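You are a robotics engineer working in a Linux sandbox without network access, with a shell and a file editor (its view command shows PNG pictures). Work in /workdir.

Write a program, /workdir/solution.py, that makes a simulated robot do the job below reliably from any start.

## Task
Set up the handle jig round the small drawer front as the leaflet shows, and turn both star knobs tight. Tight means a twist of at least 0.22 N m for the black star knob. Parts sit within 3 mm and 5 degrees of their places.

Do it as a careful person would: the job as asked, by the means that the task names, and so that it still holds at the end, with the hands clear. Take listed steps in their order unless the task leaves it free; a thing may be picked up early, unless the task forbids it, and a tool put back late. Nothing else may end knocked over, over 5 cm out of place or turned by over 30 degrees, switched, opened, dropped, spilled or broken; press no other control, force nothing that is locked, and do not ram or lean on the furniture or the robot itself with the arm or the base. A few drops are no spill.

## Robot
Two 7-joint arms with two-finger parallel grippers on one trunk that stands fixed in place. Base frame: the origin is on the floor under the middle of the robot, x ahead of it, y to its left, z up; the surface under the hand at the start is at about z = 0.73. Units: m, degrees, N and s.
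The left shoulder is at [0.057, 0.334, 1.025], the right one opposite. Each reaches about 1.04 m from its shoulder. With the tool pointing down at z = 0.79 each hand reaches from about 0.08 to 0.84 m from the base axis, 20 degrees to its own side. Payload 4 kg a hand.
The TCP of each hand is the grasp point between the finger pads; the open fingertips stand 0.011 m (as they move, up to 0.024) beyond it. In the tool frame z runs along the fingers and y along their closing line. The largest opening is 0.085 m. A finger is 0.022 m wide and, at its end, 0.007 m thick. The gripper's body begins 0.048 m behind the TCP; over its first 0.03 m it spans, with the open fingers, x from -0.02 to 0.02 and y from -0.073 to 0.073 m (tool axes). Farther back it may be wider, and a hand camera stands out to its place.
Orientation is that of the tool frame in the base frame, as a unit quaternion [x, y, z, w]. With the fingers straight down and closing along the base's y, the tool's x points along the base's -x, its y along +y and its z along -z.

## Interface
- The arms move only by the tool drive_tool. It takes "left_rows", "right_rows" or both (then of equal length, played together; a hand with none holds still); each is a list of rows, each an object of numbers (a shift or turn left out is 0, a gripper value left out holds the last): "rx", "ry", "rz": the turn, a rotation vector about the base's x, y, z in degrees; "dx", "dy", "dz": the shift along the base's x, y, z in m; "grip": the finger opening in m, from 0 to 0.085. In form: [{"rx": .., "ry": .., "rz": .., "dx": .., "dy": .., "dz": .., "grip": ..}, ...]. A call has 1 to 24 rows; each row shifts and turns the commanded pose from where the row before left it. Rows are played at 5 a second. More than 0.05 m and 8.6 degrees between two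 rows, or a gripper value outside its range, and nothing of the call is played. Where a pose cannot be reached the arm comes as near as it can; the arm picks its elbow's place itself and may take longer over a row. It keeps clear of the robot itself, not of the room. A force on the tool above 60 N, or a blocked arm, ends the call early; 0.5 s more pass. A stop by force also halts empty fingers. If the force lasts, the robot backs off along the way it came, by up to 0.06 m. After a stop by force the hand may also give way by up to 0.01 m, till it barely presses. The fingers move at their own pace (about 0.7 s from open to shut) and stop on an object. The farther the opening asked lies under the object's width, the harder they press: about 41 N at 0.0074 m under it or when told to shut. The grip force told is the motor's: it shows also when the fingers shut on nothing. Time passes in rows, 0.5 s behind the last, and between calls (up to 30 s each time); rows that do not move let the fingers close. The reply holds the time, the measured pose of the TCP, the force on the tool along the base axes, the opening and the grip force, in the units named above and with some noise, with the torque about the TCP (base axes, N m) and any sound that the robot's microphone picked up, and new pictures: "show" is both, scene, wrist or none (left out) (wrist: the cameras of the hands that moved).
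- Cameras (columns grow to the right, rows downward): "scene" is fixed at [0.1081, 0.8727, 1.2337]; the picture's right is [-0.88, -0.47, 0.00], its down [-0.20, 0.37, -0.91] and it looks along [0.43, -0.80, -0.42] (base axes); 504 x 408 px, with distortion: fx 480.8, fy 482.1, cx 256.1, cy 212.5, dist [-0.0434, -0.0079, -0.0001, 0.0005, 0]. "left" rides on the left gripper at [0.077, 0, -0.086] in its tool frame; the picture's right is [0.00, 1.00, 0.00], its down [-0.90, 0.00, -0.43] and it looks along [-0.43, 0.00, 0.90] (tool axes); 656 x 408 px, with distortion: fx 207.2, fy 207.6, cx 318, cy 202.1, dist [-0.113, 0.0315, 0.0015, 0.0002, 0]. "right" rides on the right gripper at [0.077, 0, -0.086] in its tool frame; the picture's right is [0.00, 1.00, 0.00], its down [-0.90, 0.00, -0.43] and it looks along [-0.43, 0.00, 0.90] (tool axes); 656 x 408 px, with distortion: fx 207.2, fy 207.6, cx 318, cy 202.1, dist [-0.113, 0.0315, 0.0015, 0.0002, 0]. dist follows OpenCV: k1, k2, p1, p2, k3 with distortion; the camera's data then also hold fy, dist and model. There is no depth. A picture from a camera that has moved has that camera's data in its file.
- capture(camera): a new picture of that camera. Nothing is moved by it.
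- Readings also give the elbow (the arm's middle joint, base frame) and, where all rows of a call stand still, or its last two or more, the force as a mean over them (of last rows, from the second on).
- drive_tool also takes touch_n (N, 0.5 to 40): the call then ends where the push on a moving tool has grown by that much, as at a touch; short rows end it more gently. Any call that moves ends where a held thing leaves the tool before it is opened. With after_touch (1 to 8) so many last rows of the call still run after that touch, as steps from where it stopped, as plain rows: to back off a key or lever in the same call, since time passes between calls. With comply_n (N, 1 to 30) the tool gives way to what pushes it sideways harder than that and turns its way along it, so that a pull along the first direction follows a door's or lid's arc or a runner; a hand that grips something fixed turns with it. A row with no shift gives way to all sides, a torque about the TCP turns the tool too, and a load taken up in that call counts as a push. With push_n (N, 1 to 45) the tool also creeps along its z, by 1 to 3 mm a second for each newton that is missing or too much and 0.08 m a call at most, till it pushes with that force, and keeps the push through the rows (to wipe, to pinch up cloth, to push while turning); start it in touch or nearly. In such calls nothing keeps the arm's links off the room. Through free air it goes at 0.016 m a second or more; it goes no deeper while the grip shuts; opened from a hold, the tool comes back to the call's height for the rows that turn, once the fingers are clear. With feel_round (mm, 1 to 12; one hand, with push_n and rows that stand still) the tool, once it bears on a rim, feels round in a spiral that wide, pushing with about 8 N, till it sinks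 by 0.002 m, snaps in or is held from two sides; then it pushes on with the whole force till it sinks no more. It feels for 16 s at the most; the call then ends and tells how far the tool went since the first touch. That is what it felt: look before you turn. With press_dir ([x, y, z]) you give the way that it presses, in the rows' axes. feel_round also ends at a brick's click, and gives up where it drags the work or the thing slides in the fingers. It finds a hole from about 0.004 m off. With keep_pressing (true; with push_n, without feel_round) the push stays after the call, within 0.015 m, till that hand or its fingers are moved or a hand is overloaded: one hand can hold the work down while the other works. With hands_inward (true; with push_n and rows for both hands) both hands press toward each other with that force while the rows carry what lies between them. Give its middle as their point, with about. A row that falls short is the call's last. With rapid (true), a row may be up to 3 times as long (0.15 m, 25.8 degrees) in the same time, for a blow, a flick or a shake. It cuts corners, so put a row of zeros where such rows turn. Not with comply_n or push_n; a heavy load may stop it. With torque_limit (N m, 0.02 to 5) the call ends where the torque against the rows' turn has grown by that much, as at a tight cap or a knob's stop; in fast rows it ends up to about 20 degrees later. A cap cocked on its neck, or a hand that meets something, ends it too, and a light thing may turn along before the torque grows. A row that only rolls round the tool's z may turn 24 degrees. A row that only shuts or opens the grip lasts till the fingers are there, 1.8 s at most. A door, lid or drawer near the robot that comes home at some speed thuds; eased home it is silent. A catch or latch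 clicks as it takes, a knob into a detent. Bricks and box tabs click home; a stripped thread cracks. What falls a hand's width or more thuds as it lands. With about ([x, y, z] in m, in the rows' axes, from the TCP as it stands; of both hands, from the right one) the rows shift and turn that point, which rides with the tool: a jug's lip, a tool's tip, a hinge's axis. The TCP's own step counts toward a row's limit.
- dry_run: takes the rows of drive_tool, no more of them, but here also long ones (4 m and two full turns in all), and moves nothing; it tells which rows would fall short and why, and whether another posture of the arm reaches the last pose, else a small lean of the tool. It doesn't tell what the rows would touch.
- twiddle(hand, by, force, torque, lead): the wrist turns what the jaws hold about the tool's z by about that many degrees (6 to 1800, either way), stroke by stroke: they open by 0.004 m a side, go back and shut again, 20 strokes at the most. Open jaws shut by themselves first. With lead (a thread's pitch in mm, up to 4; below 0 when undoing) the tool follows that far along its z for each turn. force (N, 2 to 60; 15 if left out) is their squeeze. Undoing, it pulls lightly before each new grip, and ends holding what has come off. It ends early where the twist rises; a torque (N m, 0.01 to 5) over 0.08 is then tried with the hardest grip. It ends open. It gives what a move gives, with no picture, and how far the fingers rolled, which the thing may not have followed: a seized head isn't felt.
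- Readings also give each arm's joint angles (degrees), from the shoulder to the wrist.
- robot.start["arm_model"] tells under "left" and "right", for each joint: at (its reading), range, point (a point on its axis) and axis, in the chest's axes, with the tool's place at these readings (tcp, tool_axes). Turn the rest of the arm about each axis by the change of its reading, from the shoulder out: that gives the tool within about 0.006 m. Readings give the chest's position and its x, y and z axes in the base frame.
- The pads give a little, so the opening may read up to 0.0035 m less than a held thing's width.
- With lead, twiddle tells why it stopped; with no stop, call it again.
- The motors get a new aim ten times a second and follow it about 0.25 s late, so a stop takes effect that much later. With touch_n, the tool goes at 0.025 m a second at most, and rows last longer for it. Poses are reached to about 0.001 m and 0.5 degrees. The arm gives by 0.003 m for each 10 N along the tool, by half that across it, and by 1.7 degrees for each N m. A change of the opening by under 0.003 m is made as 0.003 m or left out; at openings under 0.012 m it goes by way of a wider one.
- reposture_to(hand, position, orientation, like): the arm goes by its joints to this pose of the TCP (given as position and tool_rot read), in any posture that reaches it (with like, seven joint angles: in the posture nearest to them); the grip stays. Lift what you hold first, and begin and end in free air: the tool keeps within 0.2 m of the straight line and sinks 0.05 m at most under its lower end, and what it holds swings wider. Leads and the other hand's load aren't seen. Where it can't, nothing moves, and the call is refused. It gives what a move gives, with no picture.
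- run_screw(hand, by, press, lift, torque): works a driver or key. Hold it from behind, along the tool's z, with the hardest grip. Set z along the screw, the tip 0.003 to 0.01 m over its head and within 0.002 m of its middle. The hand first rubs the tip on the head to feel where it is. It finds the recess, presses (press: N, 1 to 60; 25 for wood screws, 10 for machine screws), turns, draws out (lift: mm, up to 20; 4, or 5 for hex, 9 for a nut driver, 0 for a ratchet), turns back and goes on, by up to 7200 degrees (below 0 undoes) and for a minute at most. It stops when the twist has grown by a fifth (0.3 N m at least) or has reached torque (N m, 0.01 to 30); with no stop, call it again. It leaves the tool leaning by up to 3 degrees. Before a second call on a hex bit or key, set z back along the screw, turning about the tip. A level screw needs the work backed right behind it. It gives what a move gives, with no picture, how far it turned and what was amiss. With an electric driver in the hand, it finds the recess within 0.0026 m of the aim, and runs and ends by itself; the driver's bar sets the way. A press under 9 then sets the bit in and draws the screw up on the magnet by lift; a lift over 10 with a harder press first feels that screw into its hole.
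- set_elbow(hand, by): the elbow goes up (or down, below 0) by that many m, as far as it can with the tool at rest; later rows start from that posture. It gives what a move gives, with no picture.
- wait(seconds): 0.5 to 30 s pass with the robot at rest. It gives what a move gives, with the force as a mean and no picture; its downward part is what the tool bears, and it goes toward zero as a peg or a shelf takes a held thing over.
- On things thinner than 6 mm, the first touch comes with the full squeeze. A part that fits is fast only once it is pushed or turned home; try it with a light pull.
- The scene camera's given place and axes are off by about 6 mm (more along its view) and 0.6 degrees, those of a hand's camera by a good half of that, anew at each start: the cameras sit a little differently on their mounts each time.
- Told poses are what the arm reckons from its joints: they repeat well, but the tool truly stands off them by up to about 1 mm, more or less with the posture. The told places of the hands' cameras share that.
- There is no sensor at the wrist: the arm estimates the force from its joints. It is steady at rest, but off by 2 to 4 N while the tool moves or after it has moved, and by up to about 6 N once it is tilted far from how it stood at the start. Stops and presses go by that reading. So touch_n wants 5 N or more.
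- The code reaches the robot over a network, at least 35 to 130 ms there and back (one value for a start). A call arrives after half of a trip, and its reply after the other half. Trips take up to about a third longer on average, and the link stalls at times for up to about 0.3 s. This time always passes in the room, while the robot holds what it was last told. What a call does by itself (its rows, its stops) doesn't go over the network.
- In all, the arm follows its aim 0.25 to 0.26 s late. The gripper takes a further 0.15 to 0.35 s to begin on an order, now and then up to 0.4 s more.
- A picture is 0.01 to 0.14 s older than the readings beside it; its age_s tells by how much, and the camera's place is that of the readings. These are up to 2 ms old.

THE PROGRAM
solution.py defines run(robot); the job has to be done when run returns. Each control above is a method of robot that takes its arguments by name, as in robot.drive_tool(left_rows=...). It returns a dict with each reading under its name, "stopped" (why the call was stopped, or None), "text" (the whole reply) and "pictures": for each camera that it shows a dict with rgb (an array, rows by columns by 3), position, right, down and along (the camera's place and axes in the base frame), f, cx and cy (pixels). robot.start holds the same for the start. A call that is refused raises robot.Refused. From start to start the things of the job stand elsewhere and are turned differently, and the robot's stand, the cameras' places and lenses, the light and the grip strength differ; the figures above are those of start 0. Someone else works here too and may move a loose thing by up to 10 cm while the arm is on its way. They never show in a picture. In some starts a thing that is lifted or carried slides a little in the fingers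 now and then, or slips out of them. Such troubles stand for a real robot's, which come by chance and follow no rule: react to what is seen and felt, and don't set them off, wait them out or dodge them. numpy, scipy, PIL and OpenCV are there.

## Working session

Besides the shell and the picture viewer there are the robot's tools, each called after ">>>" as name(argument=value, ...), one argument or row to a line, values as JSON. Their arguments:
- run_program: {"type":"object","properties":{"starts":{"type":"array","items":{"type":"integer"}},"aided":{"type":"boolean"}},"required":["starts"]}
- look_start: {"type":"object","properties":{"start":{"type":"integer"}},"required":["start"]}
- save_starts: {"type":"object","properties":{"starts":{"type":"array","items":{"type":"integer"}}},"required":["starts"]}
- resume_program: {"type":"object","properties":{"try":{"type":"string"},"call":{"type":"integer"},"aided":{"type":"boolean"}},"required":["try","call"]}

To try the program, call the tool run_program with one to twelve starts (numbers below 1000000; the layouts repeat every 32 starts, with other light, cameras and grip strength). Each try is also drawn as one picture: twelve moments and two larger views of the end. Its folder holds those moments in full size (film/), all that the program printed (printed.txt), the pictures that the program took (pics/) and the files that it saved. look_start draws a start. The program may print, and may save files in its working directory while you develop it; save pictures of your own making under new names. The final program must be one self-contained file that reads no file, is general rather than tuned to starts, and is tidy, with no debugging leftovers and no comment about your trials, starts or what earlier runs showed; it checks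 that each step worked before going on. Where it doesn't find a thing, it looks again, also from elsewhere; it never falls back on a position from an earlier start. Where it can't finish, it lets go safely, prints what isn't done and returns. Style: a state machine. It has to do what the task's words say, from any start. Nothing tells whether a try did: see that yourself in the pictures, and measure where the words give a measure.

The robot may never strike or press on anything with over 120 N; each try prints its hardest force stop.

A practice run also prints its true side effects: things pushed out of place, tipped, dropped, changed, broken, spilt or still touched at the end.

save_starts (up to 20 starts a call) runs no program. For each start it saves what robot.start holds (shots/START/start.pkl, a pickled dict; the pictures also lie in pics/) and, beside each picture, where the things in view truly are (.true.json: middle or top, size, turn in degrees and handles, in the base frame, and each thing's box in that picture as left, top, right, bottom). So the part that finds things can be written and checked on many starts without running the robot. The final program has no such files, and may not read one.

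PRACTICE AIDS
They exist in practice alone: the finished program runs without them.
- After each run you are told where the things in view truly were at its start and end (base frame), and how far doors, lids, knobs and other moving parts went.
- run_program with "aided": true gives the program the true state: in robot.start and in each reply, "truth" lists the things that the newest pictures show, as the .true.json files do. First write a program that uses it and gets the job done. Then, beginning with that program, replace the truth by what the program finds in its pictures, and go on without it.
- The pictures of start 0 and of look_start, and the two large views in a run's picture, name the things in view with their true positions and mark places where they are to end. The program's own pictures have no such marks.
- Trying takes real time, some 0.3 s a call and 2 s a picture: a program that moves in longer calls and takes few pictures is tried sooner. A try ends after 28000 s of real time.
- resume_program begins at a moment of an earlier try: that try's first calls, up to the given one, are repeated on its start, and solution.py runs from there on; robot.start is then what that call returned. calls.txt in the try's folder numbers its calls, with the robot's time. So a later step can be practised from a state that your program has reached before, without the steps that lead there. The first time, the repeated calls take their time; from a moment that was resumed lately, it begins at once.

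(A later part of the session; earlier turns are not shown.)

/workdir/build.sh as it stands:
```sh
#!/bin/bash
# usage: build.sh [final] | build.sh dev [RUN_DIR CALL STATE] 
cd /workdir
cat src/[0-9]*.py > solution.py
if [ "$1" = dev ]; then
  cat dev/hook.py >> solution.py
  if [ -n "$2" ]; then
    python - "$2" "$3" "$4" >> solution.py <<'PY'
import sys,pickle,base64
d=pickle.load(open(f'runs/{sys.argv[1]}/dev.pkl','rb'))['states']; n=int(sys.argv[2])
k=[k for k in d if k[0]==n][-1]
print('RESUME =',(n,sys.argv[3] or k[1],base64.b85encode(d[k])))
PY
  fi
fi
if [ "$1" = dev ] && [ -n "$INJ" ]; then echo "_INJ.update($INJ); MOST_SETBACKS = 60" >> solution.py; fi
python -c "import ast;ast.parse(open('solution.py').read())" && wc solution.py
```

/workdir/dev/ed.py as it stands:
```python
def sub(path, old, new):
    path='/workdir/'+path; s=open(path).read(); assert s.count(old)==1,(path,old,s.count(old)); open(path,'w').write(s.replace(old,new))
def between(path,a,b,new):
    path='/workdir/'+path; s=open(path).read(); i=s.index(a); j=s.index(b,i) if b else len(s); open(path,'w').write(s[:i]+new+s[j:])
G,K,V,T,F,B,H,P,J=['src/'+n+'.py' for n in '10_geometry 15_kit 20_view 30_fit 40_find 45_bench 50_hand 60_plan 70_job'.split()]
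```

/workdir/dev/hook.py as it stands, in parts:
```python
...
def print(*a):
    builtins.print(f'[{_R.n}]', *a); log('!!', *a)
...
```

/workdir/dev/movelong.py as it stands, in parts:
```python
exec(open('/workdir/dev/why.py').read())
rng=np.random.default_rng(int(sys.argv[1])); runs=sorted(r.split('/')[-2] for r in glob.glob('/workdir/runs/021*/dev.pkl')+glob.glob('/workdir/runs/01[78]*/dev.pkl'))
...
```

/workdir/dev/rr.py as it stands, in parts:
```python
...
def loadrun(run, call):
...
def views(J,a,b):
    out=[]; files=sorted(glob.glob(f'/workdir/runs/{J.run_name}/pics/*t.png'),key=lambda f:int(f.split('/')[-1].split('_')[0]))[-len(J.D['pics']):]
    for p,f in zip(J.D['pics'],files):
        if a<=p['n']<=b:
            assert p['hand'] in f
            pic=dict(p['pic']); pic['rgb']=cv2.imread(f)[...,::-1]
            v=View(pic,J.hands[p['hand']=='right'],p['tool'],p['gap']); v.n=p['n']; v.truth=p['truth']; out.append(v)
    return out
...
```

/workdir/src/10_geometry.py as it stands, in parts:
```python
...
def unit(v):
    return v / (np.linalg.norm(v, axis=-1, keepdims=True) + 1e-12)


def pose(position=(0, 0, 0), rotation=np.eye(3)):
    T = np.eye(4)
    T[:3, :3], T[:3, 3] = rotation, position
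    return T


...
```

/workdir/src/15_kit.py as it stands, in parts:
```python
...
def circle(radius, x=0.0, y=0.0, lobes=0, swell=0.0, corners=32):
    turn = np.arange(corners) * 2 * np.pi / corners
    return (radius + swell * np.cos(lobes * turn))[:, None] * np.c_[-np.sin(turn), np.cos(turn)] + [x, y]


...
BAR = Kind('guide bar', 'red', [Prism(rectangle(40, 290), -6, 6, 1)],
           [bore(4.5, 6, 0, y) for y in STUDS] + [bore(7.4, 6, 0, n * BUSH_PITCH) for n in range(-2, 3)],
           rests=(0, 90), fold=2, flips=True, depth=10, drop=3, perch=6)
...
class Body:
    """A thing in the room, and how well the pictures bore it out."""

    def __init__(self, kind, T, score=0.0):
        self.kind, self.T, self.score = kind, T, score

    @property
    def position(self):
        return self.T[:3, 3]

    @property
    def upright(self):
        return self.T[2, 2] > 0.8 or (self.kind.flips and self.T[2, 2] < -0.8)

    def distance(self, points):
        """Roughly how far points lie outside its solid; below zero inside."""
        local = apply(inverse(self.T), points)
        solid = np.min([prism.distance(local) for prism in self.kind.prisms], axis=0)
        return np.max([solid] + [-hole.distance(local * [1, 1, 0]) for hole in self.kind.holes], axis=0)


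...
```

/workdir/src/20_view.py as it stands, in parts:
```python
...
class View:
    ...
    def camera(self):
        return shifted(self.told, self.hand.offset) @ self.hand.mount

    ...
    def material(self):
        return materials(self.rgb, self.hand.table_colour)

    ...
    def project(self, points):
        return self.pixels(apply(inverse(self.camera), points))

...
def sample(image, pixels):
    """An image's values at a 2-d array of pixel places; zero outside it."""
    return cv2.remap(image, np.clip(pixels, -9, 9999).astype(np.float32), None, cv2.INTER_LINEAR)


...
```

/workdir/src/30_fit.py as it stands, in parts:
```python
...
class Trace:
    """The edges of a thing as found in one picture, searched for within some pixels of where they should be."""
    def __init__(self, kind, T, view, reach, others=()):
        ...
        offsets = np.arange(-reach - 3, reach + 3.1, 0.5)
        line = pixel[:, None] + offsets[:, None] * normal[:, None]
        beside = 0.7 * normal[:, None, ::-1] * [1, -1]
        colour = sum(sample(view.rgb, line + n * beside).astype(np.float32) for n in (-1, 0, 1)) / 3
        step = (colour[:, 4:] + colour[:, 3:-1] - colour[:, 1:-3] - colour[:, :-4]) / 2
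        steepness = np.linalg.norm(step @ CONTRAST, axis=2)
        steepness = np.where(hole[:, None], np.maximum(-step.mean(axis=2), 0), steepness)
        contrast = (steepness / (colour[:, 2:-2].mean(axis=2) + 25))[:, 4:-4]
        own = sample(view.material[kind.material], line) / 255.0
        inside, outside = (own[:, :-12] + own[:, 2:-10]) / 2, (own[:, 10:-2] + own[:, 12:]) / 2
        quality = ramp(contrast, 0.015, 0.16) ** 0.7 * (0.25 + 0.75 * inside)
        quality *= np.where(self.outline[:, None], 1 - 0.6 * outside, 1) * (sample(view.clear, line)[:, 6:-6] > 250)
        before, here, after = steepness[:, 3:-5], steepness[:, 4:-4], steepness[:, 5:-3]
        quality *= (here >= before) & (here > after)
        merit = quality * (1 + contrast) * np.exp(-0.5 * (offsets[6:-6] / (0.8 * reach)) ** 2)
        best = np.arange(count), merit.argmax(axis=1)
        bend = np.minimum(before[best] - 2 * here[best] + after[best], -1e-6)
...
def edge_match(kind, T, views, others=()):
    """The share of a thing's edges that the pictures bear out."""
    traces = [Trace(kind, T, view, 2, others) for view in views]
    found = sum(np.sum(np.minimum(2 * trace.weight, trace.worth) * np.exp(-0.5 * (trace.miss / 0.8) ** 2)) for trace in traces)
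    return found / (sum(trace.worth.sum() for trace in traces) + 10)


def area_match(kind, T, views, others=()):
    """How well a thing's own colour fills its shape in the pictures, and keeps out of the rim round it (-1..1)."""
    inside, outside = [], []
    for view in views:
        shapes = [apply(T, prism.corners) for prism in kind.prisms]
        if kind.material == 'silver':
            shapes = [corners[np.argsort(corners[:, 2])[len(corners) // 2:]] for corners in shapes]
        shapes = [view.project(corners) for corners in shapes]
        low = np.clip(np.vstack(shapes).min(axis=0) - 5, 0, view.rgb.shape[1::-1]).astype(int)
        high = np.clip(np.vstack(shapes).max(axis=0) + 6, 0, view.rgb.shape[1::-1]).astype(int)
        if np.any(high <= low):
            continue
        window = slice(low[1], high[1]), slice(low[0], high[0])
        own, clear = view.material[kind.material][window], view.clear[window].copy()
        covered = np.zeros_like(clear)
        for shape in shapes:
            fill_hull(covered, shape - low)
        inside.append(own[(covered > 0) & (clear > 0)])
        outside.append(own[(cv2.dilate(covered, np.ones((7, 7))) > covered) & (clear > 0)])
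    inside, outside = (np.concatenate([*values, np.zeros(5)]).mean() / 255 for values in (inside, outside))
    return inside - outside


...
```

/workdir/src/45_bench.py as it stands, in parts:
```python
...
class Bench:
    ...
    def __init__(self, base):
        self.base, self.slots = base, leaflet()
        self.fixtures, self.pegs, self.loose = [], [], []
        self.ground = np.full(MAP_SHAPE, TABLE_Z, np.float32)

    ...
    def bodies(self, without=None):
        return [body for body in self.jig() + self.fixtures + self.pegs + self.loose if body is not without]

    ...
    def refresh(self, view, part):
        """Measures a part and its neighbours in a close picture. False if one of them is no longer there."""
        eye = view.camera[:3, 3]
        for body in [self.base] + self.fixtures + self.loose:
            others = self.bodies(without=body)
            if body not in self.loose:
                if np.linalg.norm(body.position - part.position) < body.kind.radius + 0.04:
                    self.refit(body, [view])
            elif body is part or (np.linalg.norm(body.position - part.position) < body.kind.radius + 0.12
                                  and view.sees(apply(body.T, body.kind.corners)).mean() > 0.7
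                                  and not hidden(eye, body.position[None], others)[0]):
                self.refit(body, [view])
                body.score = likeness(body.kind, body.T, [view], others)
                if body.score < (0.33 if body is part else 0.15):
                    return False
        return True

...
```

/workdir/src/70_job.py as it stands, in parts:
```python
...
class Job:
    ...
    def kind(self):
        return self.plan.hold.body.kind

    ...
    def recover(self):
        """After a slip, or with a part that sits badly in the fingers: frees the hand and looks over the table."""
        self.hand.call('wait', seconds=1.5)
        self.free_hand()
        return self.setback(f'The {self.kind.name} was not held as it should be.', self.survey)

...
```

```bash
cd /workdir && sed -n '/== choose/,$p' runs/027_start54/log.txt | grep -v "^  [0-9]* t[0-9]* " | cut -c1-220 | head -30; cat > /tmp/t4.py <<'EOF'
exec(open('/workdir/dev/why.py').read())
J=loadrun('027_start54',700); V=views(J,703,703); v=V[0]; B=J.bench
bar=[b for b in B.loose if b.kind is BAR][0]; others=B.bodies(without=bar)
print(edge_match(BAR,bar.T,V,others),area_match(BAR,bar.T,V,others))
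im=cv2.resize(v.rgb,None,fx=2,fy=2)
t=Trace(BAR,bar.T,v,2,others)
for p,w in zip(v.project(t.points),t.weight): cv2.circle(im,tuple((p*2+.5).astype(int).tolist()),1,(0,255,0) if w>.3 else (0,0,255),-1)
cv2.imwrite('v/o.png',im[...,::-1])
EOF
python /tmp/t4.py
```

```text
== choose @700 140s
   plan left guide bar cost 1.44 pick [672.1  35.  782.1] [-0.  -0.  90.1] open 12/28 goal [445.  -22.7 837.3] [ 90. -45. 180.] slot False drop 0.0
   plan right guide bar cost 1.44 pick [475.  -35.5 850.1] [45. -0. -0.] open 40/54 goal [590.2   9.7 779.5] [-0.  -0.  -0.1] slot True drop 0.0
== approach @700 143s
   > plan_route 5 z1020
   > refresh False 0.26 [671.8  10.8 750. ] [87.2 90.  87.1]
!! Things round the guide bar are not where they were.
   plan left guide bar cost 1.44 pick [672.1  35.  782.1] [-0.  -0.  90.1] open 12/28 goal [445.  -22.7 837.3] [ 90. -45. 180.] slot False drop 0.0
   plan right guide bar cost 1.44 pick [475.  -35.5 850.1] [45. -0. -0.] open 40/54 goal [590.2   9.7 779.5] [-0.  -0.  -0.1] slot True drop 0.0
== survey @703 155s
   > plan_route 5 z827
   > measure guide bar 0.06 off [ 3.2  0.6 -0.3] [-0.4 -0.  -0.2]
     base 0.00 [590.3   9.8 742.6] [-0.  -0.  -0.1]
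     rack 0.00 [630.2 275.2 742.4] [90.  0. -0.]
     fence stand 0.00 [ 605.4 -260.7  738.7] [ 1. -0. -0.]
     star knob 0.83 [ 826.  -283.5  740.5] [30.  0.  0.]
     star knob 0.82 [ 665.1 -274.   740.5] [23.2 -0.   0. ]
     washer 0.82 [735.4 305.2 766. ] [ 0. -0.  0.]
     washer 0.82 [735.4 245.1 766. ] [ 0. -0. -0.]
     silver bush 0.86 [452.4  40.9 741.5] [-0.  0. -0.]
     silver bush 0.85 [794.7 257.3 741.5] [-0. -0.  0.]
     black bush 0.66 [439.5 227.8 741.5] [-1.  0.  0.]
     guide bar 0.48 [672.1   9.9 750. ] [ 0.1 90.   0. ]
== choose @803 293s
   plan left guide bar cost 1.44 pick [672.1  34.9 782.1] [-0.  -0.  90.1] open 12/28 goal [445.  -22.7 837.3] [ -90.   45. -180.] slot False drop 0.0
   plan right guide bar cost 1.44 pick [475.  -35.5 850.1] [45. -0. -0.] open 40/54 goal [590.3   9.9 779.6] [-0.  -0.  -0.1] slot True drop 0.0
== approach @803 295s
   > plan_route 5 z1020
   > refresh False 0.26 [671.8  10.9 750. ] [88.9 90.  88.8]
!! Things round the guide bar are not where they were.
0.3171171709813805 -0.031022300505127193
```

View /workdir/v/o.png

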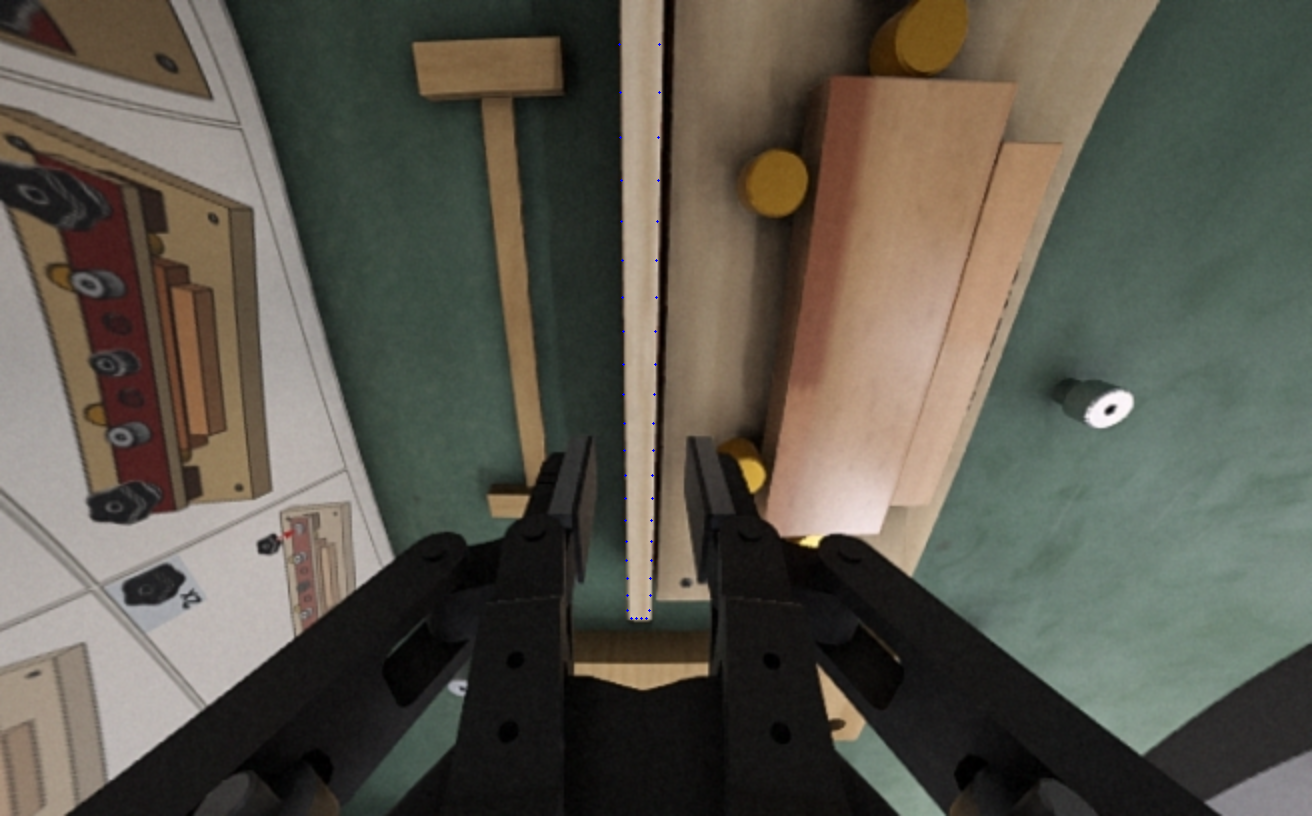

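```bash
cd /workdir && cat > /tmp/e.py <<'EOF'
exec(open('/workdir/dev/ed.py').read())
sub(V,"""    @property
    def clear(self):""","""    def colour_of(self, kind, T):
        \"\"\"How much each pixel looks like a thing in a pose. Edge on, the guide bar shows only bare wood.\"\"\"
        edge_on = kind is BAR and abs(unit(self.camera[:3, 3] - T[:3, 3]) @ T[:3, 2]) < 0.15
        return self.material['wood' if edge_on else kind.material]

    @property
    def clear(self):""")
sub(T,"own = sample(view.material[kind.material], line) / 255.0","own = sample(view.colour_of(kind, T), line) / 255.0")
sub(T,"own, clear = view.material[kind.material][window], view.clear[window].copy()","own, clear = view.colour_of(kind, T)[window], view.clear[window]")
sub(B,"""                if body.score < (0.33 if body is part else 0.15):
                    return False
""","""                doubted = any(np.linalg.norm(body.position - place) < 0.005 for place in self.doubts)
                if body.score < (0.33 if body is part else 0.15) and not doubted:
                    self.doubts.append(body.position)
                    return False
""")
sub(B,"""        self.fixtures, self.pegs, self.loose = [], [], []
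""","""        self.fixtures, self.pegs, self.loose, self.doubts = [], [], [], []
""")
sub(B,'''"""Measures a part and its neighbours in a close picture. False if one of them is no longer there."""''',
'''"""Measures a part and its neighbours in a close picture. False if one of them is no longer there.

        One picture does not overrule a survey that has since found the thing at that same place again.
        """''')
EOF
python /tmp/e.py; INJ="until=6" ./build.sh dev 027_start54 700 choose; python /tmp/t4.py;  python dev/t9.py "[('024_start54',600)]"
```

```text
  1938  12506 114367 solution.py
0.6395234296877895 0.8956621435167924
024_start54 600 43s missing [] ['rack', 'stand'] ['guide bar 0.48 err [ 0.  -0.1  0. ] tilt 90/90']
```

>>> resume_program(
  try="027_start54",
  call=700,
  aided=true,
)

```text
start 54: the program ran to its end; ended at 1301 s after 35 calls; force stops 0; side effects: none; picture: runs/028_start54/film.png
truly, at the start (base frame, m): brass dog middle [0.515, 0.363, 0.747], turned -66.0 degrees; brass dog middle [0.697, 0.379, 0.747], turned -28.0 degrees; brass dog middle [0.895, 0.337, 0.747], turned 145.0 degrees; brass dog middle [0.443, 0.355, 0.747], turned 46.0 degrees; silver drill bush middle [0.794, 0.257, 0.741], turned 38.0 degrees; silver drill bush middle [0.452, 0.041, 0.741], turned 9.0 degrees; black drill bush middle [0.439, 0.228, 0.741], turned -101.0 degrees; small drawer front middle [0.521, -0.284, 0.739], turned -89.0 degrees; dowelled fence middle [0.603, -0.26, 0.749], turned -90.0 degrees; red guide bar middle [0.725, 0.01, 0.746], turned -90.0 degrees; spacer block middle [0.461, -0.022, 0.739], turned -154.0 degrees; thick washer middle [0.735, 0.305, 0.766], turned -90.0 degrees; spacer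 block middle [0.345, -0.247, 0.739], turned -52.0 degrees; thick washer middle [0.735, 0.245, 0.766], turned -90.0 degrees; black star knob middle [0.665, -0.273, 0.74], turned 60.0 degrees; black star knob middle [0.826, -0.283, 0.74], turned 66.0 degrees
truly, at the end (base frame, m): brass dog middle [0.629, 0.065, 0.753], turned -63.0 degrees; brass dog middle [0.589, -0.085, 0.753], turned 79.0 degrees; brass dog middle [0.629, -0.045, 0.753], turned 16.0 degrees; silver drill bush middle [0.794, 0.257, 0.741], turned 38.0 degrees; silver drill bush middle [0.452, 0.041, 0.741], turned 9.0 degrees; black drill bush middle [0.439, 0.228, 0.741], turned -101.0 degrees; small drawer front middle [0.59, 0.011, 0.763], turned -90.0 degrees; dowelled fence middle [0.551, 0.011, 0.756], turned -90.0 degrees; red guide bar middle [0.591, 0.011, 0.779], turned 90.0 degrees; spacer block middle [0.59, -0.114, 0.763], turned -180.0 degrees; thick washer middle [0.735, 0.305, 0.766], turned -90.0 degrees; spacer block middle [0.591, 0.135, 0.763], turned -180.0 degrees; thick washer middle [0.735, 0.245, 0.766], turned -90.0 degrees; black star knob middle [0.665, -0.273, 0.74], turned 60.0 degrees; black star knob middle [0.826, -0.283, 0.74], turned 66.0 degrees; brass knob middle [0.51, 0.435, 0.753], turned 90.0 degrees
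735 calls, 6 pics, 67s
```

```bash
cd /workdir && for d in runs/0{0,1}*_start* runs/02[0-2]_start*; do [ -f $d/log.txt ] && grep -q "== wake" $d/log.txt && ! grep -q INJECTED $d/log.txt && echo "$d: $(grep -c '== release' $d/log.txt) $(grep '^!!' $d/log.txt | sed 's/!! //; s/ as it should be//; s/are not where they were/moved/' | cut -c1-45 | tr '\n' '|' | cut -c1-200)"; done | tail -60
```

```text
runs/012_start1: 5 The fingers met something above the drawer fr|The fingers met something above the drawer fr|The fingers met something above the drawer fr|The fingers met something above the drawer fr|The fingers met 
runs/014_start1: 14 The star knob did not go in.|The star knob did not go in.|The star knob did not go in.|The star knob was not held.|The star knob did not go in.|The star knob did not go in.|The star knob did not go in
runs/014_start2: 5 Things round the brass dog moved.|The drawer front was not held.|No drawer front is to be seen.|No drawer front is to be seen.|
runs/014_start4: 14 The drawer front was not held.|The guide bar was not held.|The star knob did not go in.|The star knob did not go in.|The star knob did not go in.|The star knob was not held.|The star knob did not go i
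runs/017_start3: 16 The fingers did not close on the brass dog.|The guide bar was not held.|The jig is set up and both knobs are tight.|
runs/017_start5: 8 The brass dog has been moved to where there i|The brass dog has been moved to where there i|The brass dog has been moved to where there i|The way to the guide bar is not clear.|The way to the guide ba
runs/017_start6: 16 Things round the brass dog moved.|The way to the guide bar is not clear.|The way to the washer is not clear.|The jig is set up and both knobs are tight.|
runs/017_start7: 16 The spacer block was not held.|No silver bush is to be seen.|The silver bush was not held.|The jig is set up and both knobs are tight.|
runs/017_start8: 16 The way to the spacer block is not clear.|The jig is set up and both knobs are tight.|
runs/017_start9: 16 The way to the guide bar is not clear.|The way to the guide bar is not clear.|The jig is set up and both knobs are tight.|
runs/021_start11: 16 Things round the brass dog moved.|The jig is set up and both knobs are tight.|
runs/021_start16: 3 The fingers did not close on the brass dog.|The way to the brass dog is not clear.|The way to the brass dog is not clear.|The way to the brass dog is not clear.|The way to the brass dog is not clear.|
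runs/021_start20: 7 The way to the brass dog is not clear.|Things round the spacer block moved.|No hand can take the spacer block.|No hand can take the spacer block.|
runs/021_start21: 16 The jig is set up and both knobs are tight.|
runs/021_start22: 16 The brass dog was not held.|Things round the brass dog moved.|The brass dog was not held.|The jig is set up and both knobs are tight.|
runs/021_start23: 3 Things round the brass dog moved.|No hand can take the brass dog.|No hand can take the brass dog.|
runs/021_start24: 16 The jig is set up and both knobs are tight.|
runs/021_start25: 16 Things round the brass dog moved.|The fingers did not close on the drawer front|The jig is set up and both knobs are tight.|
runs/021_start26: 16 The brass dog was not held.|The jig is set up and both knobs are tight.|
runs/021_start28: 16 The jig is set up and both knobs are tight.|
runs/021_start29: 5 Things round the brass dog moved.|The fingers did not close on the drawer front|The fingers did not close on the drawer front|The fingers did not close on the drawer front|The fingers did not close on
runs/021_start30: 16 Things round the brass dog moved.|The jig is set up and both knobs are tight.|
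runs/022_start16: 16 The brass dog was not held.|The jig is set up and both knobs are tight.|
runs/022_start20: 16 The silver bush has been moved to where there|The jig is set up and both knobs are tight.|
runs/022_start23: 16 The jig is set up and both knobs are tight.|
runs/022_start29: 16 Things round the drawer front moved.|The jig is set up and both knobs are tight.|
runs/022_start34: 16 The black bush was not held.|The jig is set up and both knobs are tight.|
runs/022_start35: 16 The jig is set up and both knobs are tight.|
runs/022_start36: 16 The jig is set up and both knobs are tight.|
runs/022_start37: 16 The jig is set up and both knobs are tight.|
runs/022_start38: 16 The black bush has been moved to where there |The jig is set up and both knobs are tight.|
runs/022_start39: 16 The jig is set up and both knobs are tight.|
runs/022_start40: 16 The jig is set up and both knobs are tight.|
runs/022_start41: 16 The jig is set up and both knobs are tight.|
```

```bash
cd /workdir && ./build.sh dev
```

```text
  1936  12497 101446 solution.py
```

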